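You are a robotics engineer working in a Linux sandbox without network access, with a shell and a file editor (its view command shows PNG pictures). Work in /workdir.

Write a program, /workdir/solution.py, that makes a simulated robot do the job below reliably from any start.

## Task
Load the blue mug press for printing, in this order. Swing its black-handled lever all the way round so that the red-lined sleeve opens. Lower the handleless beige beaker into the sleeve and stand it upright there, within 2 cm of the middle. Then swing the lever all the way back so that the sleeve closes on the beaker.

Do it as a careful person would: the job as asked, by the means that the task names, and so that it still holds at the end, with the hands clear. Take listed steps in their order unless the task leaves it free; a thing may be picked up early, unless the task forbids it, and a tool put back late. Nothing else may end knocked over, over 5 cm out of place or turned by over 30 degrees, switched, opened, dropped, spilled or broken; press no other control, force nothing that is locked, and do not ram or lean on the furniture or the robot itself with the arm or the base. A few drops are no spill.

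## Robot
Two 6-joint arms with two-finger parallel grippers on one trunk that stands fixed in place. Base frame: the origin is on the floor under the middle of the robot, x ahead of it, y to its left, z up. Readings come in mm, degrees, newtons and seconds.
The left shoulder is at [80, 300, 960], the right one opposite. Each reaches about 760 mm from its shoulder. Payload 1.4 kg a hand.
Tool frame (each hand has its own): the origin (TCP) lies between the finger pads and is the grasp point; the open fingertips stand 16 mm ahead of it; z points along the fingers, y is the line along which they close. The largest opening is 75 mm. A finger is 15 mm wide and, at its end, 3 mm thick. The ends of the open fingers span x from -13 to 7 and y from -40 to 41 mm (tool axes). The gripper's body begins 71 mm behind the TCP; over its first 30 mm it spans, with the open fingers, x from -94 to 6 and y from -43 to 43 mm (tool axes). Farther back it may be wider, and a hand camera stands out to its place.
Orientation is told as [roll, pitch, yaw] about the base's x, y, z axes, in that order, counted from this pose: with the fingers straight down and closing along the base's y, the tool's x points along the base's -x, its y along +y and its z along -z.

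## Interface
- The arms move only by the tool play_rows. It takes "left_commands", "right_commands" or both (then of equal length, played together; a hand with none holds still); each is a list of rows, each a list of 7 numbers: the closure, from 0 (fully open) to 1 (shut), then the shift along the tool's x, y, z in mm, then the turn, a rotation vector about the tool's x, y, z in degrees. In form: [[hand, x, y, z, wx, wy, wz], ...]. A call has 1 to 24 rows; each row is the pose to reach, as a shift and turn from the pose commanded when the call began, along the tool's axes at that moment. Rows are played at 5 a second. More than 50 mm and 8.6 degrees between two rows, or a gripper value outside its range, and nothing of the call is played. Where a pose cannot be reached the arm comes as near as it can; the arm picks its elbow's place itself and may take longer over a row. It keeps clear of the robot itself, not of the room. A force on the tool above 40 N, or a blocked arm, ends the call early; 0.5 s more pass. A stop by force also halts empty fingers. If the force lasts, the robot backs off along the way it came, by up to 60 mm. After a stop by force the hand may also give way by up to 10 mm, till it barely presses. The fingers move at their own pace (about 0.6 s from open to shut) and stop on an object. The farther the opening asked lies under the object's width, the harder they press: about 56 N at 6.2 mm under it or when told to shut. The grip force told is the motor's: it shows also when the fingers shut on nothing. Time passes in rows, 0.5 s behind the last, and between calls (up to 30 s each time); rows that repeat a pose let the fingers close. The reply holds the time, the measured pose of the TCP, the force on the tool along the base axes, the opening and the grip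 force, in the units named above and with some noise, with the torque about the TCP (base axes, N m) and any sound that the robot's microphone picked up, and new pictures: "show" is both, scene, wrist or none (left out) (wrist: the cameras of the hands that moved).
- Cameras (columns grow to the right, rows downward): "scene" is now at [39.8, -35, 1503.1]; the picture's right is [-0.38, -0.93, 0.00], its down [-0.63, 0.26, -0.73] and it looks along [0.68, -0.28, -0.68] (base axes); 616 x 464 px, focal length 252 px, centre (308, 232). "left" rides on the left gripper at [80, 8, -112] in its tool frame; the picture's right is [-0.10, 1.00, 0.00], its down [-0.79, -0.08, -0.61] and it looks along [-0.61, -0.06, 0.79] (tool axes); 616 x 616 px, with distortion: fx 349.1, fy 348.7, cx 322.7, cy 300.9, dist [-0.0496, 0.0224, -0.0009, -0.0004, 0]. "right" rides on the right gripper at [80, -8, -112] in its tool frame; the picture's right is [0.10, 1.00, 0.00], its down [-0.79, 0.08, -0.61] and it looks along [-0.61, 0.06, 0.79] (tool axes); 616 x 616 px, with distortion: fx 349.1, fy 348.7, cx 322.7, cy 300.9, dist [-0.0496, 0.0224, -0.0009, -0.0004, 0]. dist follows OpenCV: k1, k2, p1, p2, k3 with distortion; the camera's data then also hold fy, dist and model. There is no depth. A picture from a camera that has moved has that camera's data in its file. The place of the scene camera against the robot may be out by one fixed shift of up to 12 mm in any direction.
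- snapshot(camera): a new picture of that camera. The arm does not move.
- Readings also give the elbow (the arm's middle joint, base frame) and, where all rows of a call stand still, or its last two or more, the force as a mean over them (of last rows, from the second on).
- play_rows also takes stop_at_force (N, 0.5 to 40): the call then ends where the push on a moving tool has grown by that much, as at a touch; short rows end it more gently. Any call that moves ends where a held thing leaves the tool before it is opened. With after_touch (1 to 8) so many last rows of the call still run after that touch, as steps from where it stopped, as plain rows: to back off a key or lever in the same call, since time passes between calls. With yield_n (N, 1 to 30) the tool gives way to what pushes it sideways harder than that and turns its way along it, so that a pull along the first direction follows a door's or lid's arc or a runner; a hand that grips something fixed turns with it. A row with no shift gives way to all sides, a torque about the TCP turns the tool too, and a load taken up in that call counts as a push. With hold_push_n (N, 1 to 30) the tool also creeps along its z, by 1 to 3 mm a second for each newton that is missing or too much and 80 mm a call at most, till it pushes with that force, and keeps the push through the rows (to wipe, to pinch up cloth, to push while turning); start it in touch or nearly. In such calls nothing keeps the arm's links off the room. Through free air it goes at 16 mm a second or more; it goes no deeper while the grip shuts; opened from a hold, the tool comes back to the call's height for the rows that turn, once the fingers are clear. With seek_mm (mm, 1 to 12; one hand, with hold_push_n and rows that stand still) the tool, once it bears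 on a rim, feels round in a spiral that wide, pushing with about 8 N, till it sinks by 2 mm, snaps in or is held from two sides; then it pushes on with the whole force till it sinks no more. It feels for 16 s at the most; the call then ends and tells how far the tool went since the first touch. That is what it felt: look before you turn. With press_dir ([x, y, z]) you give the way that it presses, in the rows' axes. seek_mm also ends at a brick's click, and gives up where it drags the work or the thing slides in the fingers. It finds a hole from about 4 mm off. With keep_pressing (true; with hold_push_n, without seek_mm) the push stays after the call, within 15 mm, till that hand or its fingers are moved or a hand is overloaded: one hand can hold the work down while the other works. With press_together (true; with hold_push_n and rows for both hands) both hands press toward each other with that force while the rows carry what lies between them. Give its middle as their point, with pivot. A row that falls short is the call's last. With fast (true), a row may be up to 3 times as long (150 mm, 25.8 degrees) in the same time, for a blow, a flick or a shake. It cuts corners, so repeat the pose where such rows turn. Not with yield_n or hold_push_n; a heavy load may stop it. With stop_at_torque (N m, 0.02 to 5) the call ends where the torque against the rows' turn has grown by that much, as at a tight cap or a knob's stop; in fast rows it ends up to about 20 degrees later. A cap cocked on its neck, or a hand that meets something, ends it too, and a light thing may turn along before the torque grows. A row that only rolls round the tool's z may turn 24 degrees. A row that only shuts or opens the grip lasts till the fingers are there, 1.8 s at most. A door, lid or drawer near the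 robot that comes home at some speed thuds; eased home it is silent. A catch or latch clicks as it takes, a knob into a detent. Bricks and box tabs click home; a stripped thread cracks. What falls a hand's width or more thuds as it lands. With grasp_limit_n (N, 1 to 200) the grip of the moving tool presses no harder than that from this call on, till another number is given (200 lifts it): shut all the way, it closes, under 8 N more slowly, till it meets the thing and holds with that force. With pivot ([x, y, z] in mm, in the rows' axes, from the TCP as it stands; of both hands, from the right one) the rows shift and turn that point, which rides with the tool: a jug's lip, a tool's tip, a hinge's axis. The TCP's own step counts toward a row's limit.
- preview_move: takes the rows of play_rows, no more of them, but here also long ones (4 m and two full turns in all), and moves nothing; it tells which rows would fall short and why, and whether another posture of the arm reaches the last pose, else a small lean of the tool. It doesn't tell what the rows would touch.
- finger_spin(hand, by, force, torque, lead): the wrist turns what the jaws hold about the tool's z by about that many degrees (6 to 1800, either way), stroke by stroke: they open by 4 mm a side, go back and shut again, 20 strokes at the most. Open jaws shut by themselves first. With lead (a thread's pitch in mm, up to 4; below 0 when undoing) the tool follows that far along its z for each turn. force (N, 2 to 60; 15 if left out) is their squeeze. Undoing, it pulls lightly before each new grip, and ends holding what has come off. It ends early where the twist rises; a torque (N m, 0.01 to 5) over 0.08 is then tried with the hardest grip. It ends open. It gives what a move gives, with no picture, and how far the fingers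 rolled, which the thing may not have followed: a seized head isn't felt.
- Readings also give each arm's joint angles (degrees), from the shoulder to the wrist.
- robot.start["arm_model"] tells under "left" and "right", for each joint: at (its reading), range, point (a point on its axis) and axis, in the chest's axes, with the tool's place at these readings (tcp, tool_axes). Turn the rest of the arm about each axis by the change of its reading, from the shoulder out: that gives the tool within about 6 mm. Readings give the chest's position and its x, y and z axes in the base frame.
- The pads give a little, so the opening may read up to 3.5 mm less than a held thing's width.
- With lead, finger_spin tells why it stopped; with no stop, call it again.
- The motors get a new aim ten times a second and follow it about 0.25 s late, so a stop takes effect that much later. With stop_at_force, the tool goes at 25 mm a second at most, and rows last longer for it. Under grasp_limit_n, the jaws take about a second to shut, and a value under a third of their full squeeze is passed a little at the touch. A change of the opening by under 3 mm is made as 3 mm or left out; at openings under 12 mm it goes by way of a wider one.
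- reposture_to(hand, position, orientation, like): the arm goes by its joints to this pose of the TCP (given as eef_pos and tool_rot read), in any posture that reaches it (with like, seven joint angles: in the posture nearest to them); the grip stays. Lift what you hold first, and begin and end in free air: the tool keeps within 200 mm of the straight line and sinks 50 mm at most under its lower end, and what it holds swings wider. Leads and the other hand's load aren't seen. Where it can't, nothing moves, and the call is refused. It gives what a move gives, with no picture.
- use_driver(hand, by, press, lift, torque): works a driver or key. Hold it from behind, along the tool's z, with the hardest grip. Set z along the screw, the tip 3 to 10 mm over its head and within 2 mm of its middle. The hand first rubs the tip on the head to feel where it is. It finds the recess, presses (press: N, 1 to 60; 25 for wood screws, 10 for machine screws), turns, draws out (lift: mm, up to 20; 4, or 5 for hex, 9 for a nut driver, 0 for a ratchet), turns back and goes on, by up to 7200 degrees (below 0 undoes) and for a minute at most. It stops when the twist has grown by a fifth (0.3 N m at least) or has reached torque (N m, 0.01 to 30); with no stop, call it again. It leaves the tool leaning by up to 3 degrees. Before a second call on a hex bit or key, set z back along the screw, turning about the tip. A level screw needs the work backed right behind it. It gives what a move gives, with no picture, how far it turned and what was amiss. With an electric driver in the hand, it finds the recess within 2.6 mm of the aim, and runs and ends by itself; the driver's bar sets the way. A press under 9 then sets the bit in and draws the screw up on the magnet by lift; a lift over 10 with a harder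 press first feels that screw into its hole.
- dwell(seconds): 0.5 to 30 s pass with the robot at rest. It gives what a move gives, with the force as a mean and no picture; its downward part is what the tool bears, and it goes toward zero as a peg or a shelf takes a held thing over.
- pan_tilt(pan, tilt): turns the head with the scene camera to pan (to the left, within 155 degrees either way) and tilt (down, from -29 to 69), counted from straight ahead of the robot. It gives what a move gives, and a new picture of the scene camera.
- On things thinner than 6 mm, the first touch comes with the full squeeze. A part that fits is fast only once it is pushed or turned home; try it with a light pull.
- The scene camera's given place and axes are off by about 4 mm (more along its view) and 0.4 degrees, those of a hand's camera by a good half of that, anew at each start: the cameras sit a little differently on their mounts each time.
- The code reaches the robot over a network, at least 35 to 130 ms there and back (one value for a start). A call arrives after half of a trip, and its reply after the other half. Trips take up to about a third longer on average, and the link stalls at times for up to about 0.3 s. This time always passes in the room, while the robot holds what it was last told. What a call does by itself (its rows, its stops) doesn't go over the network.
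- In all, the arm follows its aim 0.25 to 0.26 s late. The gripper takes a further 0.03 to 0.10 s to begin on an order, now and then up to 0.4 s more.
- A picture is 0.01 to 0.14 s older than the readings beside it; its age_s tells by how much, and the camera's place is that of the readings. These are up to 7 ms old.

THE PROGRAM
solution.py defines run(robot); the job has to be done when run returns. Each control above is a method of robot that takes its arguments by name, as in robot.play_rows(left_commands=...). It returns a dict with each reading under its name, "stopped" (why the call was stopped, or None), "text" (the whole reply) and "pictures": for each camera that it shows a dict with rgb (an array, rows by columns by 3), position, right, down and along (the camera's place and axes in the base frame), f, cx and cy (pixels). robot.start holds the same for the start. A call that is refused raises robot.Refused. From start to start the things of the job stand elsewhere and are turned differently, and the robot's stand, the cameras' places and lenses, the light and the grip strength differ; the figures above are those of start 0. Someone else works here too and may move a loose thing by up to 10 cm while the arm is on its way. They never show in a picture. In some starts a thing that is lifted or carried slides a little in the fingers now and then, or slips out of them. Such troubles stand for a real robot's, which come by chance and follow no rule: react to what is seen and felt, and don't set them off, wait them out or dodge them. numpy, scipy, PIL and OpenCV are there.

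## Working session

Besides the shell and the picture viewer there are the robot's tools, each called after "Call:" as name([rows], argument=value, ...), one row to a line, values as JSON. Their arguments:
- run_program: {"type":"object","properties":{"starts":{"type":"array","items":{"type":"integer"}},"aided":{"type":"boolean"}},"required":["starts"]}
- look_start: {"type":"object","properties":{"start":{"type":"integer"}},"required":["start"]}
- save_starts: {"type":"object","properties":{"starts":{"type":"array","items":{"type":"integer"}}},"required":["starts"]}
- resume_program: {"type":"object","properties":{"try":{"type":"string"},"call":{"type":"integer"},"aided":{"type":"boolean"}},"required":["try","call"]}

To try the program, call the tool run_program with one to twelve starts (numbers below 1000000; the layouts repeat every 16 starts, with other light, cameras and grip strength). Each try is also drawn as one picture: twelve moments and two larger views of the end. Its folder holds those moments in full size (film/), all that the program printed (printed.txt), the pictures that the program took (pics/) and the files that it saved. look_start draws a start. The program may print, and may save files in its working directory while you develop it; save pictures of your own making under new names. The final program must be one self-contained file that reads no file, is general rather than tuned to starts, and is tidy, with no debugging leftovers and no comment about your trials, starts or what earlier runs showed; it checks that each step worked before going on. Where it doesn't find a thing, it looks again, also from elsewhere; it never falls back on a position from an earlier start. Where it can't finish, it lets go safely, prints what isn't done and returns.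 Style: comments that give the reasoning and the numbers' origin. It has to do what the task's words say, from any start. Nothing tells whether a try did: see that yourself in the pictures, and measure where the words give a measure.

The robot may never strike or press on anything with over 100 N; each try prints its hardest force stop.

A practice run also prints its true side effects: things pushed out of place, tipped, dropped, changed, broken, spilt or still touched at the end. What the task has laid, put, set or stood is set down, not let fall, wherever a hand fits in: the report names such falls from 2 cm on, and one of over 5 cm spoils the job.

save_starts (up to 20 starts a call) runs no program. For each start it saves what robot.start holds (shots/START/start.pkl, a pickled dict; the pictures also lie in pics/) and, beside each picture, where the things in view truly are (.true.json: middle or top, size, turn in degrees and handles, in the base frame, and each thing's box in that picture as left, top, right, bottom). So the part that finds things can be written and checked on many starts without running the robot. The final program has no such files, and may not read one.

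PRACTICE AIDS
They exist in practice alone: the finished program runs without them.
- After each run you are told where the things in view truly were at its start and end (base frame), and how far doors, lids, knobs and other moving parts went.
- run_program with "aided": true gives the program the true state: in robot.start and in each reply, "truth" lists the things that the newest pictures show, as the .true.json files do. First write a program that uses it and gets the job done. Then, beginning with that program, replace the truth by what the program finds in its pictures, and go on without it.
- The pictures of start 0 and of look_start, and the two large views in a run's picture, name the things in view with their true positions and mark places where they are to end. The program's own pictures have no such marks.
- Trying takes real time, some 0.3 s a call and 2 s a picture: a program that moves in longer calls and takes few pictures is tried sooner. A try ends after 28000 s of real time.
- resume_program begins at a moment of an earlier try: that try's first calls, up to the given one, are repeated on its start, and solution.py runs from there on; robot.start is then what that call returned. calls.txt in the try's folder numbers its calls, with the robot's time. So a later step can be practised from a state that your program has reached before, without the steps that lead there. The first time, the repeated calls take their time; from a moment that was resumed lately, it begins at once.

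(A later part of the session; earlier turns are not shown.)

View /workdir/m1.png

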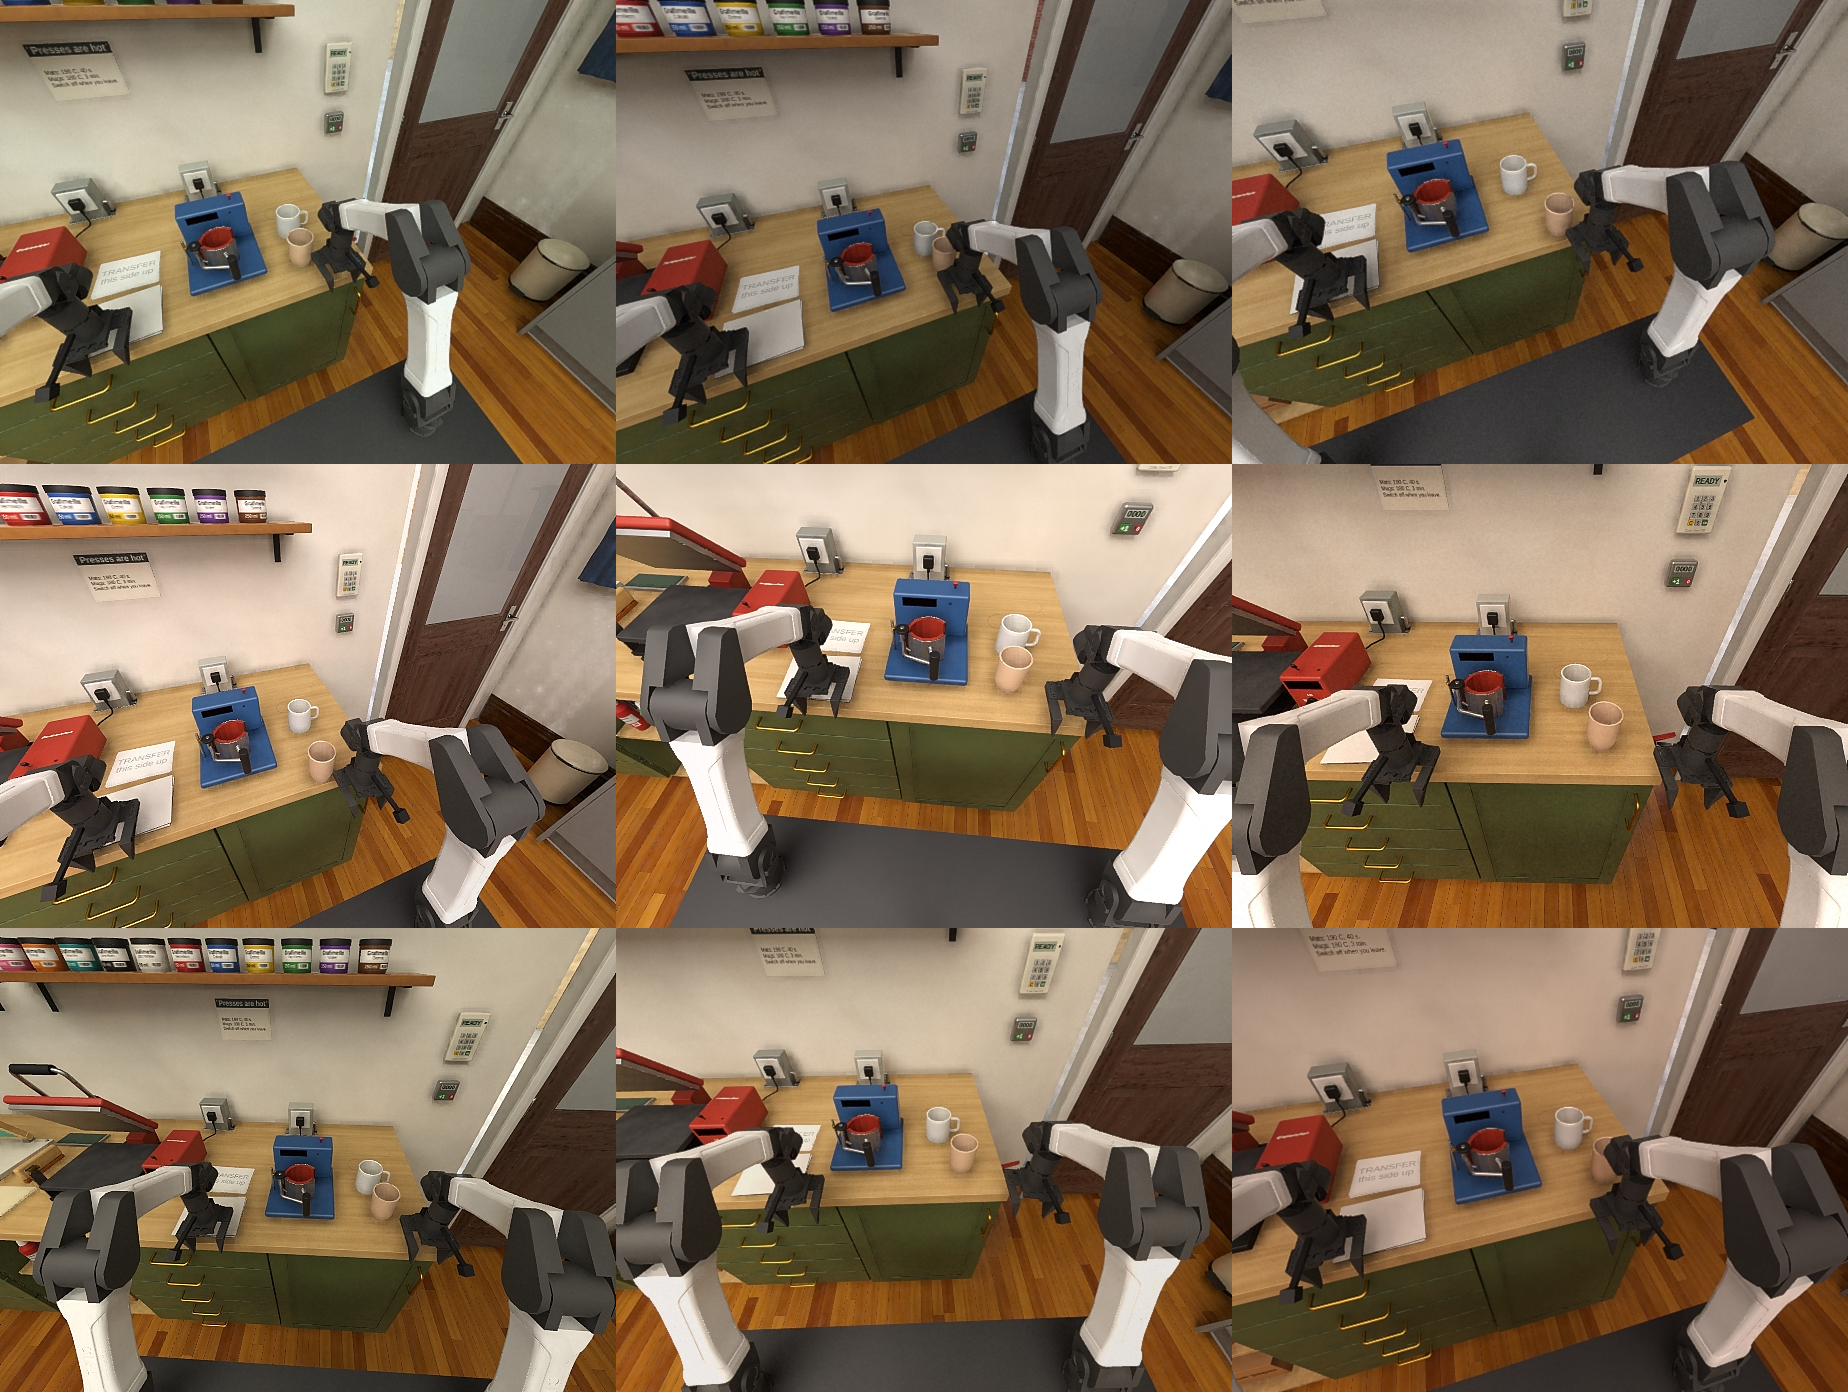

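View /workdir/m2.png

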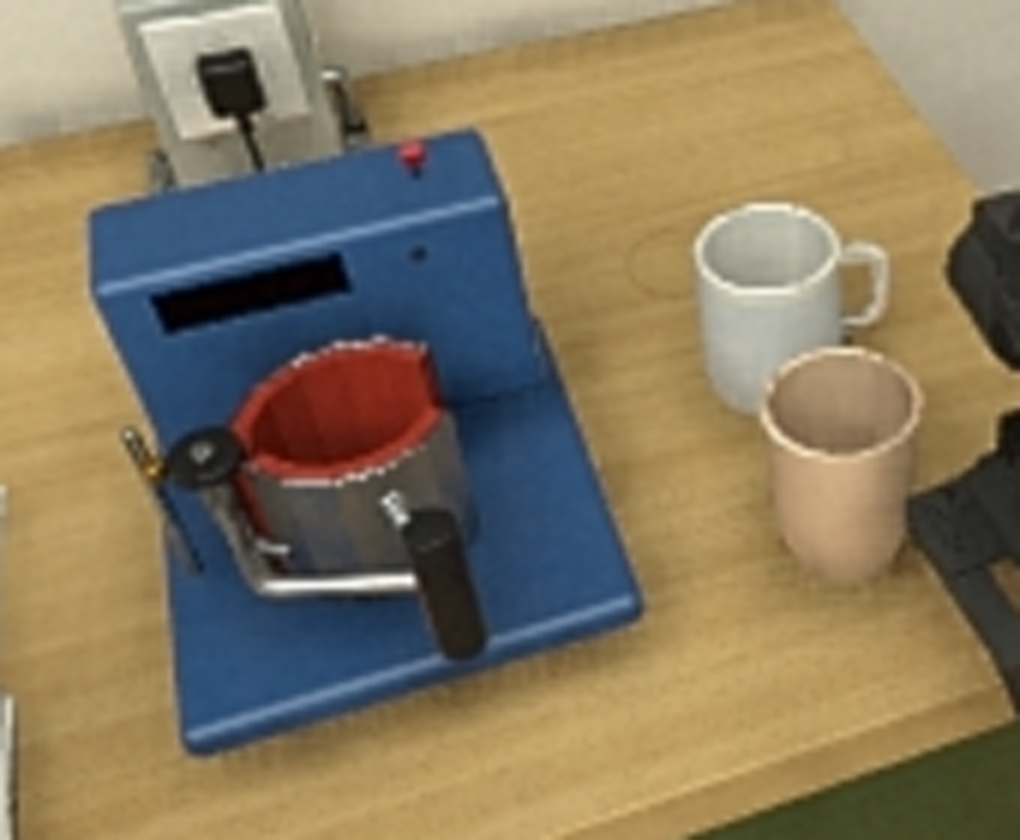

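```bash
mkdir -p /workdir/dev && cd /workdir/dev && cat > lib.py <<'E'
import numpy as np, cv2, pickle
from scipy.spatial.transform import Rotation as Rot
from scipy.optimize import least_squares
R0=np.diag([-1.,1.,-1.])
def rz(a): return Rot.from_euler('z',a,degrees=True).as_matrix()
def ry(a): return Rot.from_euler('y',a,degrees=True).as_matrix()
def rx(a): return Rot.from_euler('x',a,degrees=True).as_matrix()
def rv(R): return Rot.from_matrix(R).as_rotvec(degrees=True)
def mv(v): return Rot.from_rotvec(v,degrees=True).as_matrix()
def rpy2R(r): return Rot.from_euler('xyz',r,degrees=True).as_matrix()@R0
def hand_R(az,tilt,roll=0.): return rz(az)@ry(-tilt)@R0@rz(roll)
class Kin:
    def __init__(s,start,hand):
        m=start['arm_model'][hand]
        idx=[i for i in range(7) if m['range'][i][0]<m['range'][i][1]]
        s.idx=idx
        c=np.array(start['chest position'],float)
        s.at=np.array(m['at'])[idx]; s.rng=np.array(m['range'])[idx]
        s.pt=np.array(m['point'])[idx]+c; s.ax=np.array(m['axis'])[idx]
        s.ax/=np.linalg.norm(s.ax,axis=1)[:,None]
        s.tcp=np.array(m['tcp'])+c
        s.R=Rot.from_matrix(np.array(m['tool_axes']).T).as_matrix()
    def fk(s,q,full=False):
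        R=np.eye(3);t=np.zeros(3);P=[];A=[]
        for i in range(6):
            P.append(R@s.pt[i]+t);A.append(R@s.ax[i])
            Ri=cv2.Rodrigues(s.ax[i]*np.radians(q[i]-s.at[i]))[0]
            t=t+R@(s.pt[i]-Ri@s.pt[i]);R=R@Ri
        if full: return R@s.tcp+t,R@s.R,np.array(P),np.array(A)
        return R@s.tcp+t,R@s.R
    def ik(s,p,R,q0=None,margin=3):
        q=np.array(s.at if q0 is None else q0,float)
        for it in range(60):
            pp,RR,P,A=s.fk(q,True)
            e=np.r_[p-pp,200*cv2.Rodrigues(R@RR.T)[0].ravel()]
            if np.linalg.norm(e)<.05: break
            J=np.vstack([np.cross(A,pp-P).T,200*A.T])
            dq=np.degrees(np.linalg.solve(J.T@J+30*np.eye(6),J.T@e))
            dq*=min(1,20/(abs(dq).max()+1e-9))
            q=np.clip(q+dq,s.rng[:,0]+margin,s.rng[:,1]-margin)
        return q,np.linalg.norm(e)
def pose(r,h): return np.array(r[h+'_eef_pos'],float),rpy2R(r[h+'_tool_rot'])
E
python3 - <<'E'
import sys; sys.path.insert(0,'/workdir/dev')
from lib import *
d=pickle.load(open('/workdir/shots/0/start.pkl','rb'))
K={h:Kin(d,h) for h in('left','right')}
print(K['left'].R, pose(d,'left')[1])
def tilts(h,p):
    k=K[h]; az=np.degrees(np.arctan2(p[1]-k.pt[0][1],p[0]-k.pt[0][0]))
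    ok=[t for t in range(0,120,2) if k.ik(np.array(p,float),hand_R(az,t))[1]<.5]
    return round(az),(ok[0],ok[-1]) if ok else None
for h in K:
  for c in [(598,-50),(598,0),(598,50),(648,150)]:
    print(h,c,[ (z,tilts(h,(*c,z))) for z in (1000,1110,1130)])
for h in K:
  for c in [(528,-220),(560,-301),(451,-224),(560,-136),(572,-141),(607,-72),(454,-140)]:
    print('beaker',h,c,[ (z,tilts(h,(*c,z))) for z in (975,1110)])
for h in K:
  for c in [(500,-72),(469,45),(500,-22),(469,95),(500,28),(469,145),(550,128),(519,245)]:
    print('lever',h,c,[ (z,tilts(h,(*c,z))) for z in (970,1050)])
E
```

```text
[[-0.99992991  0.0108165   0.00481415]
 [ 0.01078424  0.99991956 -0.00667618]
 [-0.00488598 -0.0066238  -0.99996613]] [[-0.99993146  0.01050808  0.00516244]
 [ 0.01047164  0.99992042 -0.00703571]
 [-0.00523596 -0.00698116 -0.99996192]]
left (598, -50) [(1000, (-33, (52, 114))), (1110, (-33, (66, 118))), (1130, (-33, (68, 118)))]
left (598, 0) [(1000, (-29, (46, 112))), (1110, (-29, (60, 118))), (1130, (-29, (62, 118)))]
left (598, 50) [(1000, (-25, (42, 108))), (1110, (-25, (56, 118))), (1130, (-25, (58, 118)))]
left (648, 150) [(1000, (-14, (44, 110))), (1110, (-14, (58, 118))), (1130, (-14, (62, 118)))]
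right (598, -50) [(1000, (25, (42, 108))), (1110, (25, (56, 118))), (1130, (25, (58, 118)))]
right (598, 0) [(1000, (29, (46, 112))), (1110, (29, (60, 118))), (1130, (29, (62, 118)))]
right (598, 50) [(1000, (33, (52, 114))), (1110, (33, (66, 118))), (1130, (33, (68, 118)))]
right (648, 150) [(1000, (37, (78, 118))), (1110, (37, (92, 118))), (1130, (37, (94, 118)))]
beaker left (528, -220) [(975, (-48, (62, 118))), (1110, (-48, (78, 118)))]
beaker left (560, -301) [(975, (-50, None)), (1110, (-50, None))]
beaker left (451, -224) [(975, (-53, (52, 114))), (1110, (-53, (68, 118)))]
beaker left (560, -136) [(975, (-41, (54, 116))), (1110, (-41, (70, 118)))]
beaker left (572, -141) [(975, (-41, (56, 118))), (1110, (-41, (72, 118)))]
beaker left (607, -72) [(975, (-34, (54, 114))), (1110, (-34, (70, 118)))]
beaker left (454, -140) [(975, (-48, (38, 106))), (1110, (-48, (56, 118)))]
beaker right (528, -220) [(975, (10, (14, 98))), (1110, (10, (36, 116)))]
beaker right (560, -301) [(975, (0, (20, 100))), (1110, (0, (40, 116)))]
beaker right (451, -224) [(975, (11, (4, 96))), (1110, (11, (26, 116)))]
beaker right (560, -136) [(975, (18, (24, 100))), (1110, (18, (44, 118)))]
beaker right (572, -141) [(975, (17, (26, 102))), (1110, (17, (46, 118)))]
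beaker right (607, -72) [(975, (23, (38, 106))), (1110, (23, (56, 118)))]
beaker right (454, -140) [(975, (22, (8, 96))), (1110, (22, (30, 114)))]
lever left (500, -72) [(970, (-40, (34, 104))), (1050, (-40, (44, 112)))]
lever left (469, 45) [(970, (-32, (16, 98))), (1050, (-32, (26, 108)))]
lever left (500, -22) [(970, (-36, (28, 102))), (1050, (-36, (38, 110)))]
lever left (469, 95) [(970, (-27, (12, 96))), (1050, (-27, (22, 106)))]
lever left (500, 28) [(970, (-32, (22, 100))), (1050, (-32, (32, 110)))]
lever left (469, 145) [(970, (-21, (8, 96))), (1050, (-21, (20, 106)))]
lever left (550, 128) [(970, (-19, (22, 100))), (1050, (-19, (34, 110)))]
lever left (519, 245) [(970, (-7, (12, 96))), (1050, (-7, (24, 108)))]
lever right (500, -72) [(970, (27, (18, 98))), (1050, (27, (28, 108)))]
lever right (469, 45) [(970, (40, (26, 100))), (1050, (40, (36, 110)))]
lever right (500, -22) [(970, (32, (22, 100))), (1050, (32, (34, 110)))]
lever right (469, 95) [(970, (44, (32, 104))), (1050, (44, (42, 112)))]
lever right (500, 28) [(970, (37, (28, 102))), (1050, (37, (38, 110)))]
lever right (469, 145) [(970, (47, (40, 106))), (1050, (47, (50, 116)))]
lever right (550, 128) [(970, (41, (50, 112))), (1050, (41, (60, 118)))]
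lever right (519, 245) [(970, (50, (66, 118))), (1050, (50, (74, 118)))]
```

```bash
cd /workdir/dev && cat > arm.py <<'E'
LOG=[]
class Arm:
    def __init__(s,robot,h):
        s.robot=robot;s.h=h;s.k=Kin(robot.start,h)
        s.p,s.R=pose(robot.start,h);s.g=0.;s.r=robot.start
    def rows(s,p,R,g,step=40,astep=7):
        d=s.R.T@(p-s.p);w=rv(s.R.T@R)
        n=max(1,int(np.ceil(max(np.linalg.norm(d)/step,np.linalg.norm(w)/astep))))
        return [[g,*(d*i/n),*(w*i/n)] for i in range(1,n+1)]
    def goto(s,p,R,g=None,show='none',step=40,astep=7,hold=1,**kw):
        p=np.array(p,float)
        if g is not None: s.g=g
        while True:
            rows=s.rows(p,R,s.g,step,astep)
            last=len(rows)+hold<=24
            rows=rows+[rows[-1]]*hold if last else rows[:min(20,len(rows)-1)]
            rows=[[float(x) for x in r] for r in rows]
            if last and show!='none': kw['show']=show
            r=s.robot.play_rows(**{s.h+'_commands':rows},**kw)
            s.p=s.p+s.R@np.array(rows[-1][1:4]);s.R=s.R@mv(rows[-1][4:7]);s.r=r
            pm,Rm=pose(r,s.h)
            LOG.append(dict(r,cmd=(s.h,s.p,s.R)))
            print(s.h,'t',r['t'],'cmd',s.p.round(1),'err',(pm-s.p).round(1),rv(Rm@s.R.T).round(1),'F',r[s.h+'_wrist_force'],'w',r[s.h+'_grip_width'],r[s.h+'_gripper_force'],'stop',r['stopped'])
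            if last or r['stopped']: return r
    def view(s,target,az,tilt,dist,show='wrist'):
        R=hand_R(az,tilt)
        cam=np.array(target,float)-dist*R@np.array([-.25,0,.968])
        p=cam-R@np.array([80,8 if s.h=='left' else -8,-112.])
        print('view ik',s.k.ik(p,R))
        return s.goto(p,R,show=show,hold=3)
E
cat > ex1.py <<'E'
def run(robot):
    L=Arm(robot,'left');Rr=Arm(robot,'right')
    for a,y in((L,300),(Rr,-300)):
        a.goto(a.p+[-60,0,60],a.R)
        a.goto([340,y,1120],hand_R(0,25))
    r=robot.pan_tilt(pan=0,tilt=45); LOG.append(r)
    print(r['text'])
    T=(560,20,950)
    for az,tilt,dist in[(-35,20,330),(-35,45,270),(-35,70,260)]:
        r=L.view(T,az,tilt,dist)
    print(r['text'])
    L.view((560,110,950),-20,70,240)
    L.view((560,110,950),-20,30,300)
    L.goto([340,300,1120],hand_R(0,25))
    for az,tilt,dist in[(35,20,330),(35,45,270),(35,70,260)]:
        Rr.view(T,az,tilt,dist)
    Rr.goto([380,-200,1100],hand_R(10,45))
    B=(528,-220,950)
    for az,tilt,dist in[(10,10,280),(10,45,240),(10,70,220)]:
        Rr.view(B,az,tilt,dist)
    pickle.dump(LOG,open('log.pkl','wb'))
E
cat lib.py arm.py ex1.py > ../solution.py
```

```text
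(no output)
```

Call:
run_program(starts=[0], aided=true)

```text
start 0: the program ran to its end; ended at 33 s after 18 calls; force stops 0; side effects: none; picture: runs/003_start0/film.png
truly, at the start (base frame, mm): mug press clamp middle [528.0, 8.0, 974.0], turned to 58.0 degrees (shut 0.0, open 58.0); bisque beaker middle [528.0, -220.0, 933.0], turned -39.0 degrees; mug press cradle top [598.0, 0.0, 904.0], turned -90.0 degrees; hardboard place mat middle [513.0, 280.0, 886.0], turned -87.0 degrees; hardboard place mat middle [513.0, 280.0, 882.0], turned -90.0 degrees; heat press heat dial middle [599.0, 465.0, 922.0], turned to 0.0 degrees (shut 0.0, open 180.0); transfer card middle [678.0, 280.0, 883.0], turned -93.0 degrees; transfer card middle [678.0, 280.0, 881.0], turned -90.0 degrees; mug with transfer middle [668.0, -247.0, 927.0], turned -90.0 degrees; screen bench fourth unit top drawer middle [617.0, 407.0, 741.0], slid to 0.0 (shut 0.0, open 380.0); mug press jaw middle [573.0, 4.0, 949.0], turned to -0.0 degrees (shut 0.0, open 14.0); screen bench fourth unit second drawer middle [617.0, 407.0, 595.0], slid to 0.0 (shut 0.0, open 380.0); mug press middle [633.0, 0.0, 960.0], turned -90.0 degrees; heat press middle [698.0, 625.0, 947.0], turned -90.0 degrees; screen bench fifth unit door middle [449.0, -162.0, 466.0], turned to 0.0 degrees (shut 0.0, open 95.0)
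truly, at the end (base frame, mm): mug press clamp middle [528.0, 8.0, 974.0], turned to 58.0 degrees (shut 0.0, open 58.0); bisque beaker middle [528.0, -220.0, 933.0], turned -39.0 degrees; mug press cradle top [598.0, 0.0, 904.0], turned -90.0 degrees; hardboard place mat middle [513.0, 280.0, 886.0], turned -87.0 degrees; hardboard place mat middle [513.0, 280.0, 882.0], turned -90.0 degrees
truly, parts that move: mug press clamp turns from 0 (shut) to 58 (open) degrees: 58 at the start, 58 to 58 on the way, 58 at the end; heat press heat dial turns from 0 (shut) to 180 (open) degrees: 0 at the start, 0 to 0 on the way, 0 at the end; screen bench fourth unit top drawer slides from 0 (shut) to 380 (open) mm: 0 at the start, 0 to 0 on the way, 0 at the end; mug press jaw turns from 0 (shut) to 14 (open) degrees: -0 at the start, -0 to -0 on the way, -0 at the end; screen bench fourth unit second drawer slides from 0 (shut) to 380 (open) mm: 0 at the start, 0 to 0 on the way, 0 at the end; screen bench fifth unit door turns from 0 (shut) to 95 (open) degrees: 0 at the start, 0 to 0 on the way, 0 at the end; mug press power switch turns from -24 (shut) to 24 (open) degrees: -24 at the start, -24 to -24 on the way, -24 at the end; heat press power switch turns from -24 (shut) to 24 (open) degrees: -24 at the start, -24 to -24 on the way, -24 at the end
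sition: [-0.0, 0.1, 959.9]
chest axes: [[1.0, 0.0, 0.0], [0.0, 1.0, 0.0], [0.0, 0.0, 1.0]]
head pan, tilt: [0.0, 45.1]
view ik (array([ 23.10814793,  -8.32880786, 132.42216303, -14.06854211,
        92.92018665,   1.06325594]), np.float64(0.038122743097438676))
left t 15.0 cmd [ 457.4  138.8 1009.9] err [-124.   138.6  -19.6] [-1.1 -4.  22.8] F [0.2, -1.2, -0.7] w 74.9 0.1 stop None
view ik (array([22.20988522, 36.8236609 , 25.75944437, 85.        , 91.10461011,
        1.91202974]), np.float64(13.362081519949012))
left t 17.4 cmd [ 477.5  131.5 1107. ] err [-131.3  149.7  -23.6] [-0.6 -3.9 23.1] F [-1.8, -0.6, -3.7] w 74.9 0.0 stop None
left t 19.2 cmd [ 340.  300. 1120.] err [-181.6   82.5  -34.4] [-0.6 -3.9 23. ] F [2.1, -1.2, 0.5] w 74.9 0.0 stop None
view ik (array([33.09681404, 45.36636939, 13.19      , 85.        , 89.34695336,
       -1.7347868 ]), np.float64(79.23165899656048))
right t 20.5 cmd [ 495.4  -15.5 1144.1] err [-110.6 -199.2  -16.6] [  1.7  -3.8 -24.3] F [-5.0, -2.1, -7.2] w 74.9 0.0 stop None
view ik (array([32.65982149, 20.48818277, 69.91562684, 44.61158893, 88.34425656,
       -1.66062132]), np.float64(0.012632739405275735))
right t 22.5 cmd [ 476.1  -29.  1064.5] err [-107.  -188.1  -18.9] [  1.3  -3.2 -24.4] F [2.3, -0.7, 1.9] w 74.9 0.0 stop None
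view ik (array([ 3.20566254e+01,  1.02968547e-01,  1.24193839e+02, -1.42795343e+01,
        8.72339137e+01, -1.01356916e+00]), np.float64(6.74778947349441e-05))
right t 24.5 cmd [ 452.1  -45.8 1011.9] err [-109.2 -177.2  -19.8] [  1.7  -3.3 -24.3] F [1.4, -0.2, 1.9] w 74.9 0.1 stop None
right t 26.6 cmd [ 380. -200. 1100.] err [-170.5 -134.   -31.5] [  1.2  -3.7 -24.6] F [1.6, 3.6, -2.6] w 74.9 0.1 stop None
view ik (array([10.65564065, 45.59639694, 13.19      , 85.        , 90.11027178,
        0.64068214]), np.float64(77.31353258353397))
right t 29.0 cmd [ 509.1 -215.2 1108.4] err [-190.4 -184.6  -23.9] [  1.5  -3.8 -24.4] F [-2.8, 1.1, -2.9] w 74.9 0.0 stop None
view ik (array([10.97672804, -1.25352135, 99.00864688, 37.24176467, 90.69007283,
        0.68481213]), np.float64(0.0007577229729850169))
right t 31.4 cmd [ 456.8 -224.4 1049.2] err [-185.9 -164.   -26.8] [  1.1  -3.4 -24.7] F [1.0, 0.4, 2.2] w 74.9 0.1 stop None
view ik (array([ 11.25272581, -18.0030564 , 140.12340894, -12.12237155,
        91.17708627,   0.42250669]), np.float64(0.028693528901838575))
right t 32.7 cmd [ 441.6 -227.1 1008. ] err [-177.2 -158.7   -6. ] [  1.4   8.  -24.4] F [1.3, 0.1, 1.4] w 74.9 0.1 stop None
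```

```bash
cd /workdir/runs/003_start0; ls . pics film; cat printed.txt | head -70; cat calls.txt | cut -c1-300
```

```text
.:
calls.txt
film
film.png
log.pkl
pics
printed.txt
solution.py

film:
00_0s.png
01_6s.png
02_6s.png
03_8s.png
04_13s.png
05_13s.png
06_19s.png
07_19s.png
08_25s.png
09_31s.png
10_31s.png
11_33s.png

pics:
000_left.json
000_left.png
000_right.json
000_right.png
000_scene.json
000_scene.png
006_scene.json
006_scene.png
007_left.json
007_left.png
008_left.json
008_left.png
009_left.json
009_left.png
011_left.json
011_left.png
012_left.json
012_left.png
015_right.json
015_right.png
016_right.json
016_right.png
017_right.json
017_right.png
020_right.json
020_right.png
021_right.json
021_right.png
023_right.json
023_right.png
left t 1.4 cmd [338.1 297.  947. ] err [ 1.5  0.2 -3. ] [ 0.   0.2 -0.1] F [3.8, -0.1, 1.3] w 74.9 0.0 stop None
left t 3.2 cmd [ 340.  300. 1120.] err [ 1.3 -0.3 -3.1] [ 0.   0.3 -0.1] F [-0.6, -1.7, -4.6] w 74.9 0.1 stop None
right t 4.7 cmd [ 334.7 -300.7  946. ] err [ 3.1 -0.4 -1.3] [-0.  -0.3 -0.1] F [3.1, 0.2, 0.3] w 74.9 0.2 stop None
right t 6.5 cmd [ 340. -300. 1120.] err [ 0.6 -0.6 -3.4] [0.1 0.3 0.1] F [-0.3, -0.9, -2.9] w 74.9 0.1 stop None
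t: 7.8
left_eef_pos: [341.3, 299.7, 1117.1]
left_tool_rot: [0.0, -24.7, -0.1]
left_wrist_force: [-1.0, -0.2, -2.7]
left_moment: [0.03, -0.07, -0.04]
left_grip_width: 74.9
left_gripper_force: 0.1
left_joint angles: [0.1, -3.3, 0.0, 76.0, 82.6, 90.0, -0.1]
left_elbow: [65.1, 299.8, 1223.9]
right_eef_pos: [340.7, -300.6, 1116.7]
right_tool_rot: [0.1, -24.7, 0.1]
right_wrist_force: [-0.8, 0.8, -2.0]
right_moment: [0.0, -0.03, 0.03]
right_grip_width: 74.9
right_gripper_force: 0.1
right_joint angles: [-0.2, -3.5, 0.0, 76.3, 82.5, 89.8, -0.3]
right_elbow: [63.8, -300.0, 1223.9]
chest position: [-0.0, 0.1, 959.9]
chest axes: [[1.0, 0.0, 0.0], [0.0, 1.0, 0.0], [0.0, 0.0, 1.0]]
head pan, tilt: [0.0, 45.1]
view ik (array([29.14655834, 44.31393879, 12.99      , 85.        , 87.99738   ,
       -5.36543286]), np.float64(71.08398234311527))
left t 9.1 cmd [ 495.4   55.5 1144.1] err [-104.9  162.7  -17.7] [-1.5 -3.9 23.5] F [-1.0, 0.8, -1.7] w 74.9 0.1 stop None
view ik (array([27.73243304, 15.60808487, 76.36413743, 43.2566751 , 84.86739921,
       -5.15400908]), np.float64(0.002148751328403558))
left t 11.1 cmd [ 476.1   69.  1064.5] err [-102.2  154.1  -21.1] [-1.3 -3.3 23.5] F [2.3, -0.3, 2.1] w 74.9 0.1 stop None
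view ik (array([ 25.74249778,  -4.15781246, 128.22920651, -13.83121497,
        81.30480469,  -3.19062805]), np.float64(0.04270136298077617))
left t 13.1 cmd [ 452.1   85.8 1011.9] err [-104.   143.2  -19.1] [-1.3 -3.5 23.3] F [2.2, -1.1, 2.2] w 74.9 0.1 stop None
t: 13.1
left_eef_pos: [348.1, 229.0, 992.8]
left_tool_rot: [0.6, -73.7, -12.3]
left_wrist_force: [2.2, -1.1, 2.2]
left_mean force: [1.02, 0.0, 2.47]
left_moment: [-0.02, -0.03, 0.04]
left_grip_width: 74.9
left_gripper_force: 0.1
left_joint angles: [16.1, -46.1, 0.0, 159.1, -6.6, 94.3, 1.1]
left_elbow: [-103.9, 347.1, 1142.7]
right_eef_pos: [340.7, -300.6, 1117.0]
right_tool_rot: [0.1, -24.8, 0.1]
right_wrist_force: [-1.2, 0.4, -2.6]
right_mean force: [-0.38, -0.21, -2.61]
right_moment: [0.0, -0.05, 0.03]
right_grip_width: 74.9
right_gripper_force: 0.0
right_joint angles: [-0.2, -3.5, 0.0, 76.2, 82.5, 89.8, -0.3]
right_elbow: [63.8, -300.0, 1223.9]
left joints allow a turn about the tool's z of: [120.0, -120.0]
chest position: [-0.0, 0.1, 959.9]
chest axes: [[1.0, 0.0, 0.0], [0.0, 1.0, 0.0], [0.0, 0.0, 1.0]]
head pan, tilt: [0.0, 45.1]
view ik (array([ 23.10814793,  -8.32880786, 132.42216303, -14.06854211,
        92.92018665,   1.06325594]), np.float64(0.038122743097438676))
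left t 15.0 cmd [ 457.4  138.8 1009.9] err [-124.   138.6  -19.6] [-1.1 -4.  22.8] F [0.2, -1.2, -0.7] w 74.9 0.1 stop None
view ik (array([22.20988522, 36.8236609 , 25.75944437, 85.        , 91.10461011,
        1.91202974]), np.float64(13.362081519949012))
left t 17.4 cmd [ 477.5  131.5 1107. ] err [-131.3  149.7  -23.6] [-0.6 -3.9 23.1] F [-1.8, -0.6, -3.7] w 74.9 0.0 stop None
left t 19.2 cmd [ 340.  300. 1120.] err [-181.6   82.5  -34.4] [-0.6 -3.9 23. ] F [2.1, -1.2, 0.5] w 74.9 0.0 stop None
view ik (array([33.09681404, 45.36636939, 13.19      , 85.        , 89.34695336,
       -1.7347868 ]), np.float64(79.23165899656048))
right t 20.5 cmd [ 495.4  -15.5 1144.1] err [-110.6 -199.2  -16.6] [  1.7  -3.8 -24.3] F [-5.0, -2.1, -7.2] w 74.9 0.0 stop None
view ik (array([32.65982149, 20.48818277, 69.91562684, 44.61158893, 88.34425656,
       -1.66062132]), np.float64(0.012632739405275735))
right t 22.5 cmd [ 476.1  -29.  1064.5] err [-107.  -188.1  -18.9] [  1.3  -3.2 -24.4] F [2.3, -0.7, 1.9] w 74.9 0.0 stop None
view ik (array([ 3.20566254e+01,  1.02968547e-01,  1.24193839e+02, -1.42795343e+01,
1 1.4 s play_rows
2 3.2 s play_rows
3 4.7 s play_rows
4 6.5 s play_rows
5 7.8 s pan_tilt
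6 9.1 s play_rows
7 11.1 s play_rows
8 13.1 s play_rows
9 15.0 s play_rows
10 17.4 s play_rows
11 19.2 s play_rows
12 20.5 s play_rows
13 22.5 s play_rows
14 24.5 s play_rows
15 26.6 s play_rows
16 29.0 s play_rows
17 31.4 s play_rows
18 32.7 s play_rows
```

View /workdir/runs/003_start0/film.png

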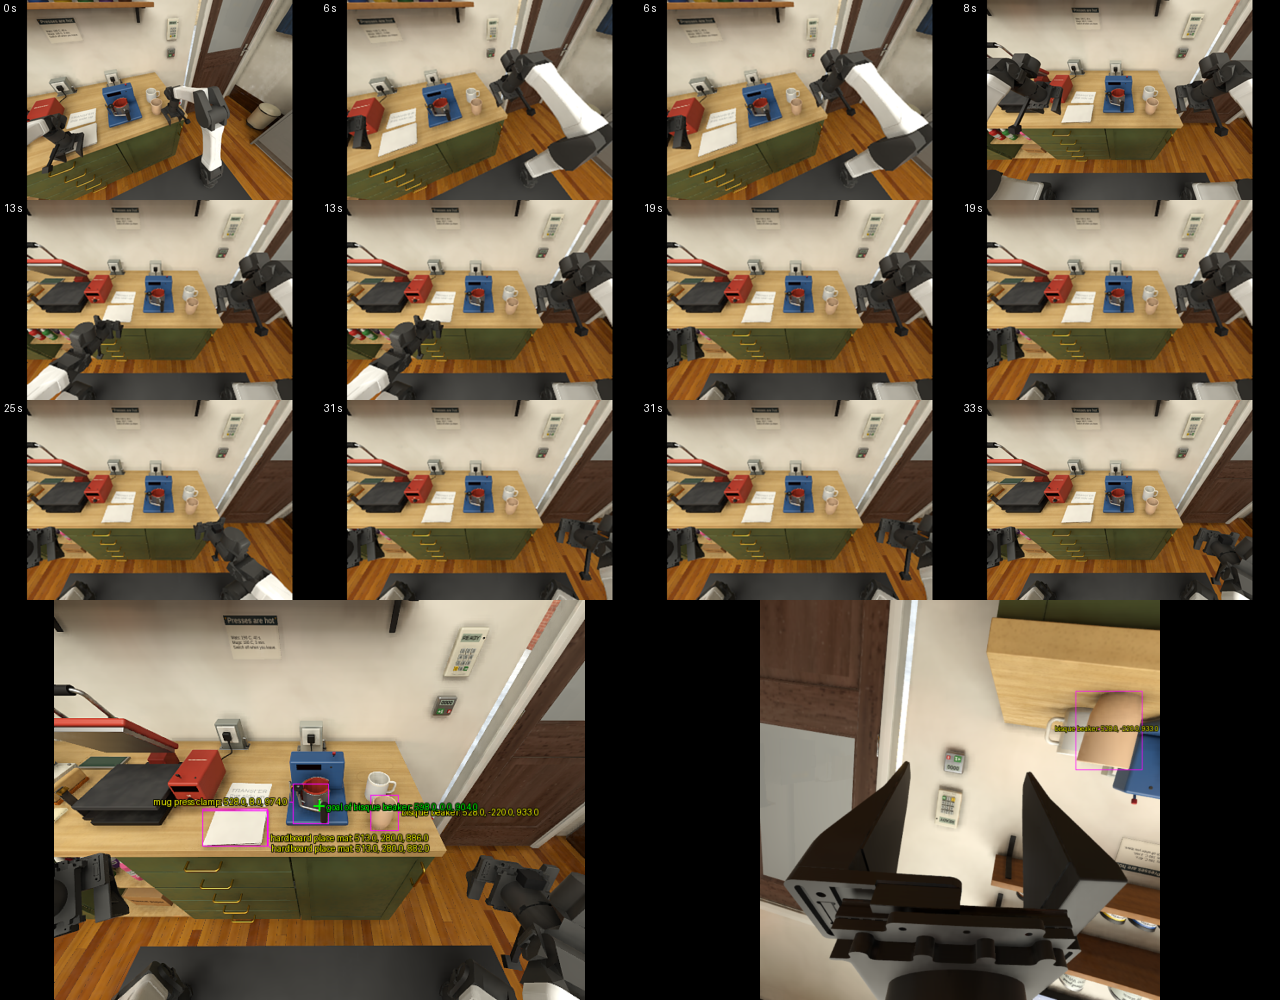

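```bash
cd /workdir/runs/003_start0; python3 - <<'E'
import pickle
L=pickle.load(open('log.pkl','rb'))
print(L[5]['text']); print(L[5].keys()); print(L[5]['truth'][:2])
print(L[-1]['text'])
E
```

```text
t: 9.1
left_eef_pos: [390.5, 218.2, 1126.4]
left_tool_rot: [0.2, -24.1, -11.6]
left_wrist_force: [-1.0, 0.8, -1.7]
left_moment: [-0.07, -0.01, -0.05]
left_grip_width: 74.9
left_gripper_force: 0.1
left_joint angles: [14.2, 12.4, 0.0, 56.1, 87.4, 91.3, 2.4]
left_elbow: [134.0, 281.1, 1218.1]
left hand out of reach, approached as far as the arm can: row 3 (row 3: joint 4 at its end (1 is at the shoulder); short by 13.0 mm and 2.0 degrees)
right_eef_pos: [340.7, -300.7, 1116.8]
right_tool_rot: [0.1, -24.7, 0.1]
right_wrist_force: [-0.4, -0.3, -2.7]
right_moment: [0.02, -0.05, 0.05]
right_grip_width: 74.9
right_gripper_force: 0.1
right_joint angles: [-0.2, -3.5, 0.0, 76.2, 82.5, 89.8, -0.3]
right_elbow: [63.8, -300.0, 1223.9]
left joints allow a turn about the tool's z of: [120.0, -120.0]
chest position: [-0.0, 0.1, 959.9]
chest axes: [[1.0, 0.0, 0.0], [0.0, 1.0, 0.0], [0.0, 0.0, 1.0]]
head pan, tilt: [0.0, 45.1]
dict_keys(['stopped', 'text', 't', 'left_eef_pos', 'left_tool_rot', 'left_wrist_force', 'left_moment', 'left_grip_width', 'left_gripper_force', 'left_joint angles', 'left_elbow', 'left hand out of reach, approached as far as the arm can', 'right_eef_pos', 'right_tool_rot', 'right_wrist_force', 'right_moment', 'right_grip_width', 'right_gripper_force', 'right_joint angles', 'right_elbow', "left joints allow a turn about the tool's z of", 'chest position', 'chest axes', 'head pan, tilt', 'truth', 'pictures', 'cmd'])
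[{'name': 'mug press clamp', 'centre': [528.0, 8.0, 974.0], 'handles': [[500.0, -22.0, 970.0]], 'moves': 'turns', 'axis': [0.0, 0.0, 1.0], 'pivot': [590.0, 64.0, 949.0], 'now': 58.0, 'shut_open': [0.0, 58.0]}, {'name': 'bisque beaker', 'centre': [528.0, -220.0, 933.0], 'size': [78.0, 68.0, 106.0], 'yaw': -39.0, 'tilt': 0, 'foot_top_z': [880.0, 986.0]}]
t: 32.7
left_eef_pos: [158.1, 382.2, 1085.3]
left_tool_rot: [-1.7, -28.7, 23.9]
left_wrist_force: [0.8, 0.2, 1.5]
left_moment: [0.04, -0.03, 0.04]
left_grip_width: 74.9
left_gripper_force: 0.1
left_joint angles: [-50.1, -38.0, 0.0, 105.0, 87.5, 76.2, -23.5]
left_elbow: [-31.0, 190.0, 1167.9]
right_eef_pos: [264.4, -385.8, 1002.0]
right_tool_rot: [2.4, -62.0, -16.6]
right_wrist_force: [1.3, 0.1, 1.4]
right_moment: [-0.01, 0.03, -0.07]
right_grip_width: 74.9
right_gripper_force: 0.1
right_joint angles: [-34.6, -60.2, 0.0, 149.2, 30.5, 71.8, -8.8]
right_elbow: [-112.1, -181.2, 1091.0]
right hand out of reach, approached as far as the arm can: row 3 (row 3: the arm would meet the robot's body; short by 9.0 mm and 5.0 degrees)
right joints allow a turn about the tool's z of: [0.0, -120.0]
chest position: [-0.0, 0.1, 959.9]
chest axes: [[1.0, 0.0, 0.0], [0.0, 1.0, 0.0], [0.0, 0.0, 1.0]]
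head pan, tilt: [0.0, 45.1]
```

```bash
cd /workdir/dev && cat > arm.py <<'E'
LOG=[]
class Arm:
    def __init__(s,robot,h):
        s.robot=robot;s.h=h;s.k=Kin(robot.start,h)
        s.p,s.R=pose(robot.start,h);s.g=0.;s.r=robot.start
    def q(s): return np.array(s.r[s.h+'_joint angles'])[s.k.idx]
    def path(s,poses,g=None,show='none',hold=1,**kw):
        if g is not None: s.g=g
        poses=list(poses)+[poses[-1]]*hold
        while poses:
            part,poses=poses[:24],poses[24:]
            rows=[[float(x) for x in (s.g,*(s.R.T@(p-s.p)),*rv(s.R.T@R))] for p,R in part]
            if not poses and show!='none': kw['show']=show
            r=s.robot.play_rows(**{s.h+'_commands':rows},**kw)
            s.p,s.R=part[-1];s.r=r
            pm,Rm=pose(r,s.h)
            LOG.append(dict(r,cmd=(s.h,s.p,s.R)))
            short=[k+str(v) for k,v in r.items() if 'reach' in k or 'sound' in k]
            print(s.h,'t',r['t'],'cmd',s.p.round(1),'err',(pm-s.p).round(1),rv(Rm@s.R.T).round(1),'F',r[s.h+'_wrist_force'],r[s.h+'_moment'],'w',r[s.h+'_grip_width'],r[s.h+'_gripper_force'],'stop',r['stopped'],short)
            if r['stopped'] or any('reach' in k for k in short):
                s.p,s.R=pm,Rm
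                break
        return r
    def goto(s,p,R,g=None,step=40,astep=7,**kw):
        p=np.array(p,float);w=rv(s.R.T@R)
        n=max(1,int(np.ceil(max(np.linalg.norm(p-s.p)/step,np.linalg.norm(w)/astep))))
        return s.path([(s.p+(p-s.p)*i/n,s.R@mv(w*i/n)) for i in range(1,n+1)],g,**kw)
    def jgoto(s,p,R,g=None,**kw):
        q0,_=s.k.ik(s.p,s.R,s.q(),0);q1,e=s.k.ik(np.array(p,float),R,q0)
        if e>1: print('unreachable',p,e)
        for n in range(1,100):
            P=[(s.p,s.R)]+[s.k.fk(q0+(q1-q0)*i/n) for i in range(1,n+1)]
            if all(np.linalg.norm(a[0]-b[0])<42 and np.linalg.norm(rv(a[1].T@b[1]))<7.5 for a,b in zip(P,P[1:])): break
        return s.path(P[1:],g,**kw)
    def view(s,target,az,tilt,dist,show='wrist',roll=0):
        R=hand_R(az,tilt,roll)
        cam=np.array(target,float)-dist*R@np.array([-.25,0,.968])
        p=cam-R@np.array([80,8 if s.h=='left' else -8,-112.])
        return s.jgoto(p,R,show=show,hold=3)
E
cat > ex1.py <<'E'
def run(robot):
    L=Arm(robot,'left');Rr=Arm(robot,'right')
    for a,y in((L,300),(Rr,-300)):
        a.goto(a.p+[-60,0,60],a.R)
        a.goto([340,y,1100],hand_R(0,30))
    r=robot.pan_tilt(pan=0,tilt=45); LOG.append(r)
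    T=(560,20,950)
    for az,tilt,dist in[(-30,38,320),(-30,45,250),(-35,70,260)]:
        r=L.view(T,az,tilt,dist)
    L.view((560,90,950),0,70,240)
    L.view((560,70,950),10,40,270)
    L.view((580,60,950),-60,45,260)
    L.jgoto([340,300,1100],hand_R(0,30))
    for az,tilt,dist in[(30,38,320),(30,45,250),(35,70,260),(65,50,260)]:
        Rr.view(T,az,tilt,dist)
    Rr.jgoto([380,-200,1100],hand_R(10,45))
    B=(528,-220,950)
    for az,tilt,dist in[(10,27,250),(10,45,240),(10,70,220)]:
        Rr.view(B,az,tilt,dist)
    pickle.dump(LOG,open('log.pkl','wb'))
E
cat lib.py arm.py ex1.py > ../solution.py
```

```text
(no output)
```

Call:
run_program(starts=[0], aided=true)

```text
start 0: the program ran to its end; ended at 42 s after 20 calls; force stops 0; side effects: none; picture: runs/004_start0/film.png
truly, at the start (base frame, mm): mug press clamp middle [528.0, 8.0, 974.0], turned to 58.0 degrees (shut 0.0, open 58.0); bisque beaker middle [528.0, -220.0, 933.0], turned -39.0 degrees; mug press cradle top [598.0, 0.0, 904.0], turned -90.0 degrees; hardboard place mat middle [513.0, 280.0, 886.0], turned -87.0 degrees; hardboard place mat middle [513.0, 280.0, 882.0], turned -90.0 degrees; heat press heat dial middle [599.0, 465.0, 922.0], turned to 0.0 degrees (shut 0.0, open 180.0); transfer card middle [678.0, 280.0, 883.0], turned -93.0 degrees; transfer card middle [678.0, 280.0, 881.0], turned -90.0 degrees; mug with transfer middle [668.0, -247.0, 927.0], turned -90.0 degrees; screen bench fourth unit top drawer middle [617.0, 407.0, 741.0], slid to 0.0 (shut 0.0, open 380.0); mug press jaw middle [573.0, 4.0, 949.0], turned to -0.0 degrees (shut 0.0, open 14.0); screen bench fourth unit second drawer middle [617.0, 407.0, 595.0], slid to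 0.0 (shut 0.0, open 380.0); mug press middle [633.0, 0.0, 960.0], turned -90.0 degrees; heat press middle [698.0, 625.0, 947.0], turned -90.0 degrees; screen bench fifth unit door middle [449.0, -162.0, 466.0], turned to 0.0 degrees (shut 0.0, open 95.0)
truly, at the end (base frame, mm): mug press clamp middle [528.0, 8.0, 974.0], turned to 58.0 degrees (shut 0.0, open 58.0); bisque beaker middle [528.0, -220.0, 933.0], turned -39.0 degrees; mug press cradle top [598.0, 0.0, 904.0], turned -90.0 degrees; mug with transfer middle [668.0, -247.0, 927.0], turned -90.0 degrees; hardboard place mat middle [513.0, 280.0, 886.0], turned -87.0 degrees; hardboard place mat middle [513.0, 280.0, 882.0], turned -90.0 degrees; mug press jaw middle [573.0, 4.0, 949.0], turned to -0.0 degrees (shut 0.0, open 14.0); mug press power switch middle [706.0, -60.0, 1055.0], turned to -24.0 degrees (shut -24.0, open 24.0); mug press middle [633.0, 0.0, 960.0], turned -90.0 degrees; transfer card middle [678.0, 280.0, 883.0], turned -93.0 degrees; transfer card middle [678.0, 280.0, 881.0], turned -90.0 degrees
truly, parts that move: mug press clamp turns from 0 (shut) to 58 (open) degrees: 58 at the start, 58 to 58 on the way, 58 at the end; heat press heat dial turns from 0 (shut) to 180 (open) degrees: 0 at the start, 0 to 0 on the way, 0 at the end; screen bench fourth unit top drawer slides from 0 (shut) to 380 (open) mm: 0 at the start, 0 to 0 on the way, 0 at the end; mug press jaw turns from 0 (shut) to 14 (open) degrees: -0 at the start, -0 to -0 on the way, -0 at the end; screen bench fourth unit second drawer slides from 0 (shut) to 380 (open) mm: 0 at the start, 0 to 0 on the way, 0 at the end; screen bench fifth unit door turns from 0 (shut) to 95 (open) degrees: 0 at the start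, 0 to 0 on the way, 0 at the end; mug press power switch turns from -24 (shut) to 24 (open) degrees: -24 at the start, -24 to -24 on the way, -24 at the end; heat press power switch turns from -24 (shut) to 24 (open) degrees: -24 at the start, -24 to -24 on the way, -24 at the end
e []
left t 3.2 cmd [ 340.  300. 1100.] err [ 0.8 -0.4 -3.2] [ 0.   0.6 -0.2] F [2.7, -1.2, -0.3] [-0.03, 0.04, -0.01] w 74.9 0.1 stop None []
right t 4.6 cmd [ 334.7 -300.7  946. ] err [ 2.7  0.  -2. ] [-0.  -0.2 -0. ] F [4.7, 0.0, 0.6] [-0.03, -0.01, 0.01] w 74.9 0.2 stop None []
right t 6.4 cmd [ 340. -300. 1100.] err [ 1.1 -0.5 -2.9] [0.1 0.1 0. ] F [-0.4, -1.0, -2.9] [0.0, -0.06, 0.03] w 74.9 0.1 stop None []
left t 10.4 cmd [ 450.6   73.9 1105.8] err [-1.8  0.4  2.1] [-0.3 -0.1  0. ] F [-3.5, 2.6, -3.6] [-0.07, 0.01, 0.02] w 74.9 0.1 stop None []
left t 12.1 cmd [ 487.1   52.8 1054.3] err [ 0.5 -0.  -4.3] [0.1 0.6 0.3] F [3.7, -2.3, 2.0] [-0.02, 0.04, 0.06] w 74.9 0.1 stop None []
left t 14.1 cmd [ 452.1   85.8 1011.9] err [ 0.4 -1.  -1. ] [0.4 0.5 0.3] F [3.1, -3.2, 1.3] [-0.04, 0.03, 0.07] w 74.9 0.0 stop None []
left t 16.3 cmd [ 453.8   82.  1009.9] err [-1.2  1.5  0.1] [-0.3 -0.  -0.3] F [-1.4, 2.6, -1.5] [0.0, -0.02, -0.05] w 74.9 0.1 stop None []
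left t 18.6 cmd [ 476.3   47.1 1072.4] err [-0.9 -0.1  3.5] [-0.1 -0.8 -0.3] F [-4.2, 4.7, -4.8] [0.04, -0.04, 0.02] w 74.9 0.1 stop None []
left t 22.0 cmd [ 529.   132.4 1059.4] err [ 0.3 -0.7 -5.1] [0.3 0.7 0.2] F [4.0, -0.2, 1.8] [0.05, 0.04, 0.01] w 74.9 0.1 stop None []
left t 24.6 cmd [ 340.  300. 1100.] err [ 2.6 -1.7  0.3] [-0.2 -0.1 -0.9] F [2.0, 0.0, 2.6] [0.0, 0.0, -0.01] w 74.9 0.2 stop None []
right t 27.4 cmd [ 450.6  -34.  1105.8] err [-2.9 -2.4  0.8] [-0.2  0.3 -0. ] F [-2.9, -2.1, -2.7] [-0.05, 0.02, 0.04] w 74.9 0.0 stop None []
right t 29.1 cmd [ 487.1  -12.8 1054.3] err [-0.2  2.  -4.1] [-0.1  0.5  0.1] F [4.9, 3.6, 3.3] [-0.02, 0.08, 0.02] w 74.9 0.0 stop None []
right t 31.1 cmd [ 452.1  -45.8 1011.9] err [ 1.6  0.6 -0.8] [ 0.   0.5 -0.3] F [3.0, 2.3, 1.2] [-0.02, 0.05, -0.06] w 74.9 0.1 stop None []
right t 33.6 cmd [ 511.6  -64.9 1051.3] err [-1.4 -0.3  1.9] [ 0.  -0.4 -0.3] F [-4.9, 0.4, -2.0] [0.01, -0.01, -0.05] w 74.9 0.1 stop None []
right t 36.0 cmd [ 380. -200. 1100.] err [4.3 0.8 2.2] [ 0.4 -0.5  0.1] F [3.0, -0.4, 1.5] [0.04, -0.05, 0.01] w 74.9 0.1 stop None []
right t 37.8 cmd [ 483.8 -219.7 1073.8] err [1.1 1.  2.4] [-0.1 -0.6 -0.1] F [2.0, 1.0, 2.2] [-0.07, -0.03, -0.02] w 74.9 0.0 stop None []
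right t 39.6 cmd [ 456.8 -224.4 1049.2] err [1.2 1.1 0.3] [ 0.3  0.1 -0. ] F [3.4, 0.5, 2.5] [-0.04, 0.0, 0.0] w 74.9 0.1 stop None []
right t 41.7 cmd [ 441.6 -227.1 1008. ] err [ 1.5  0.6 -0.1] [ 0.2  0.3 -0. ] F [2.4, 0.4, 1.4] [0.05, 0.07, 0.03] w 74.9 0.0 stop None []
```

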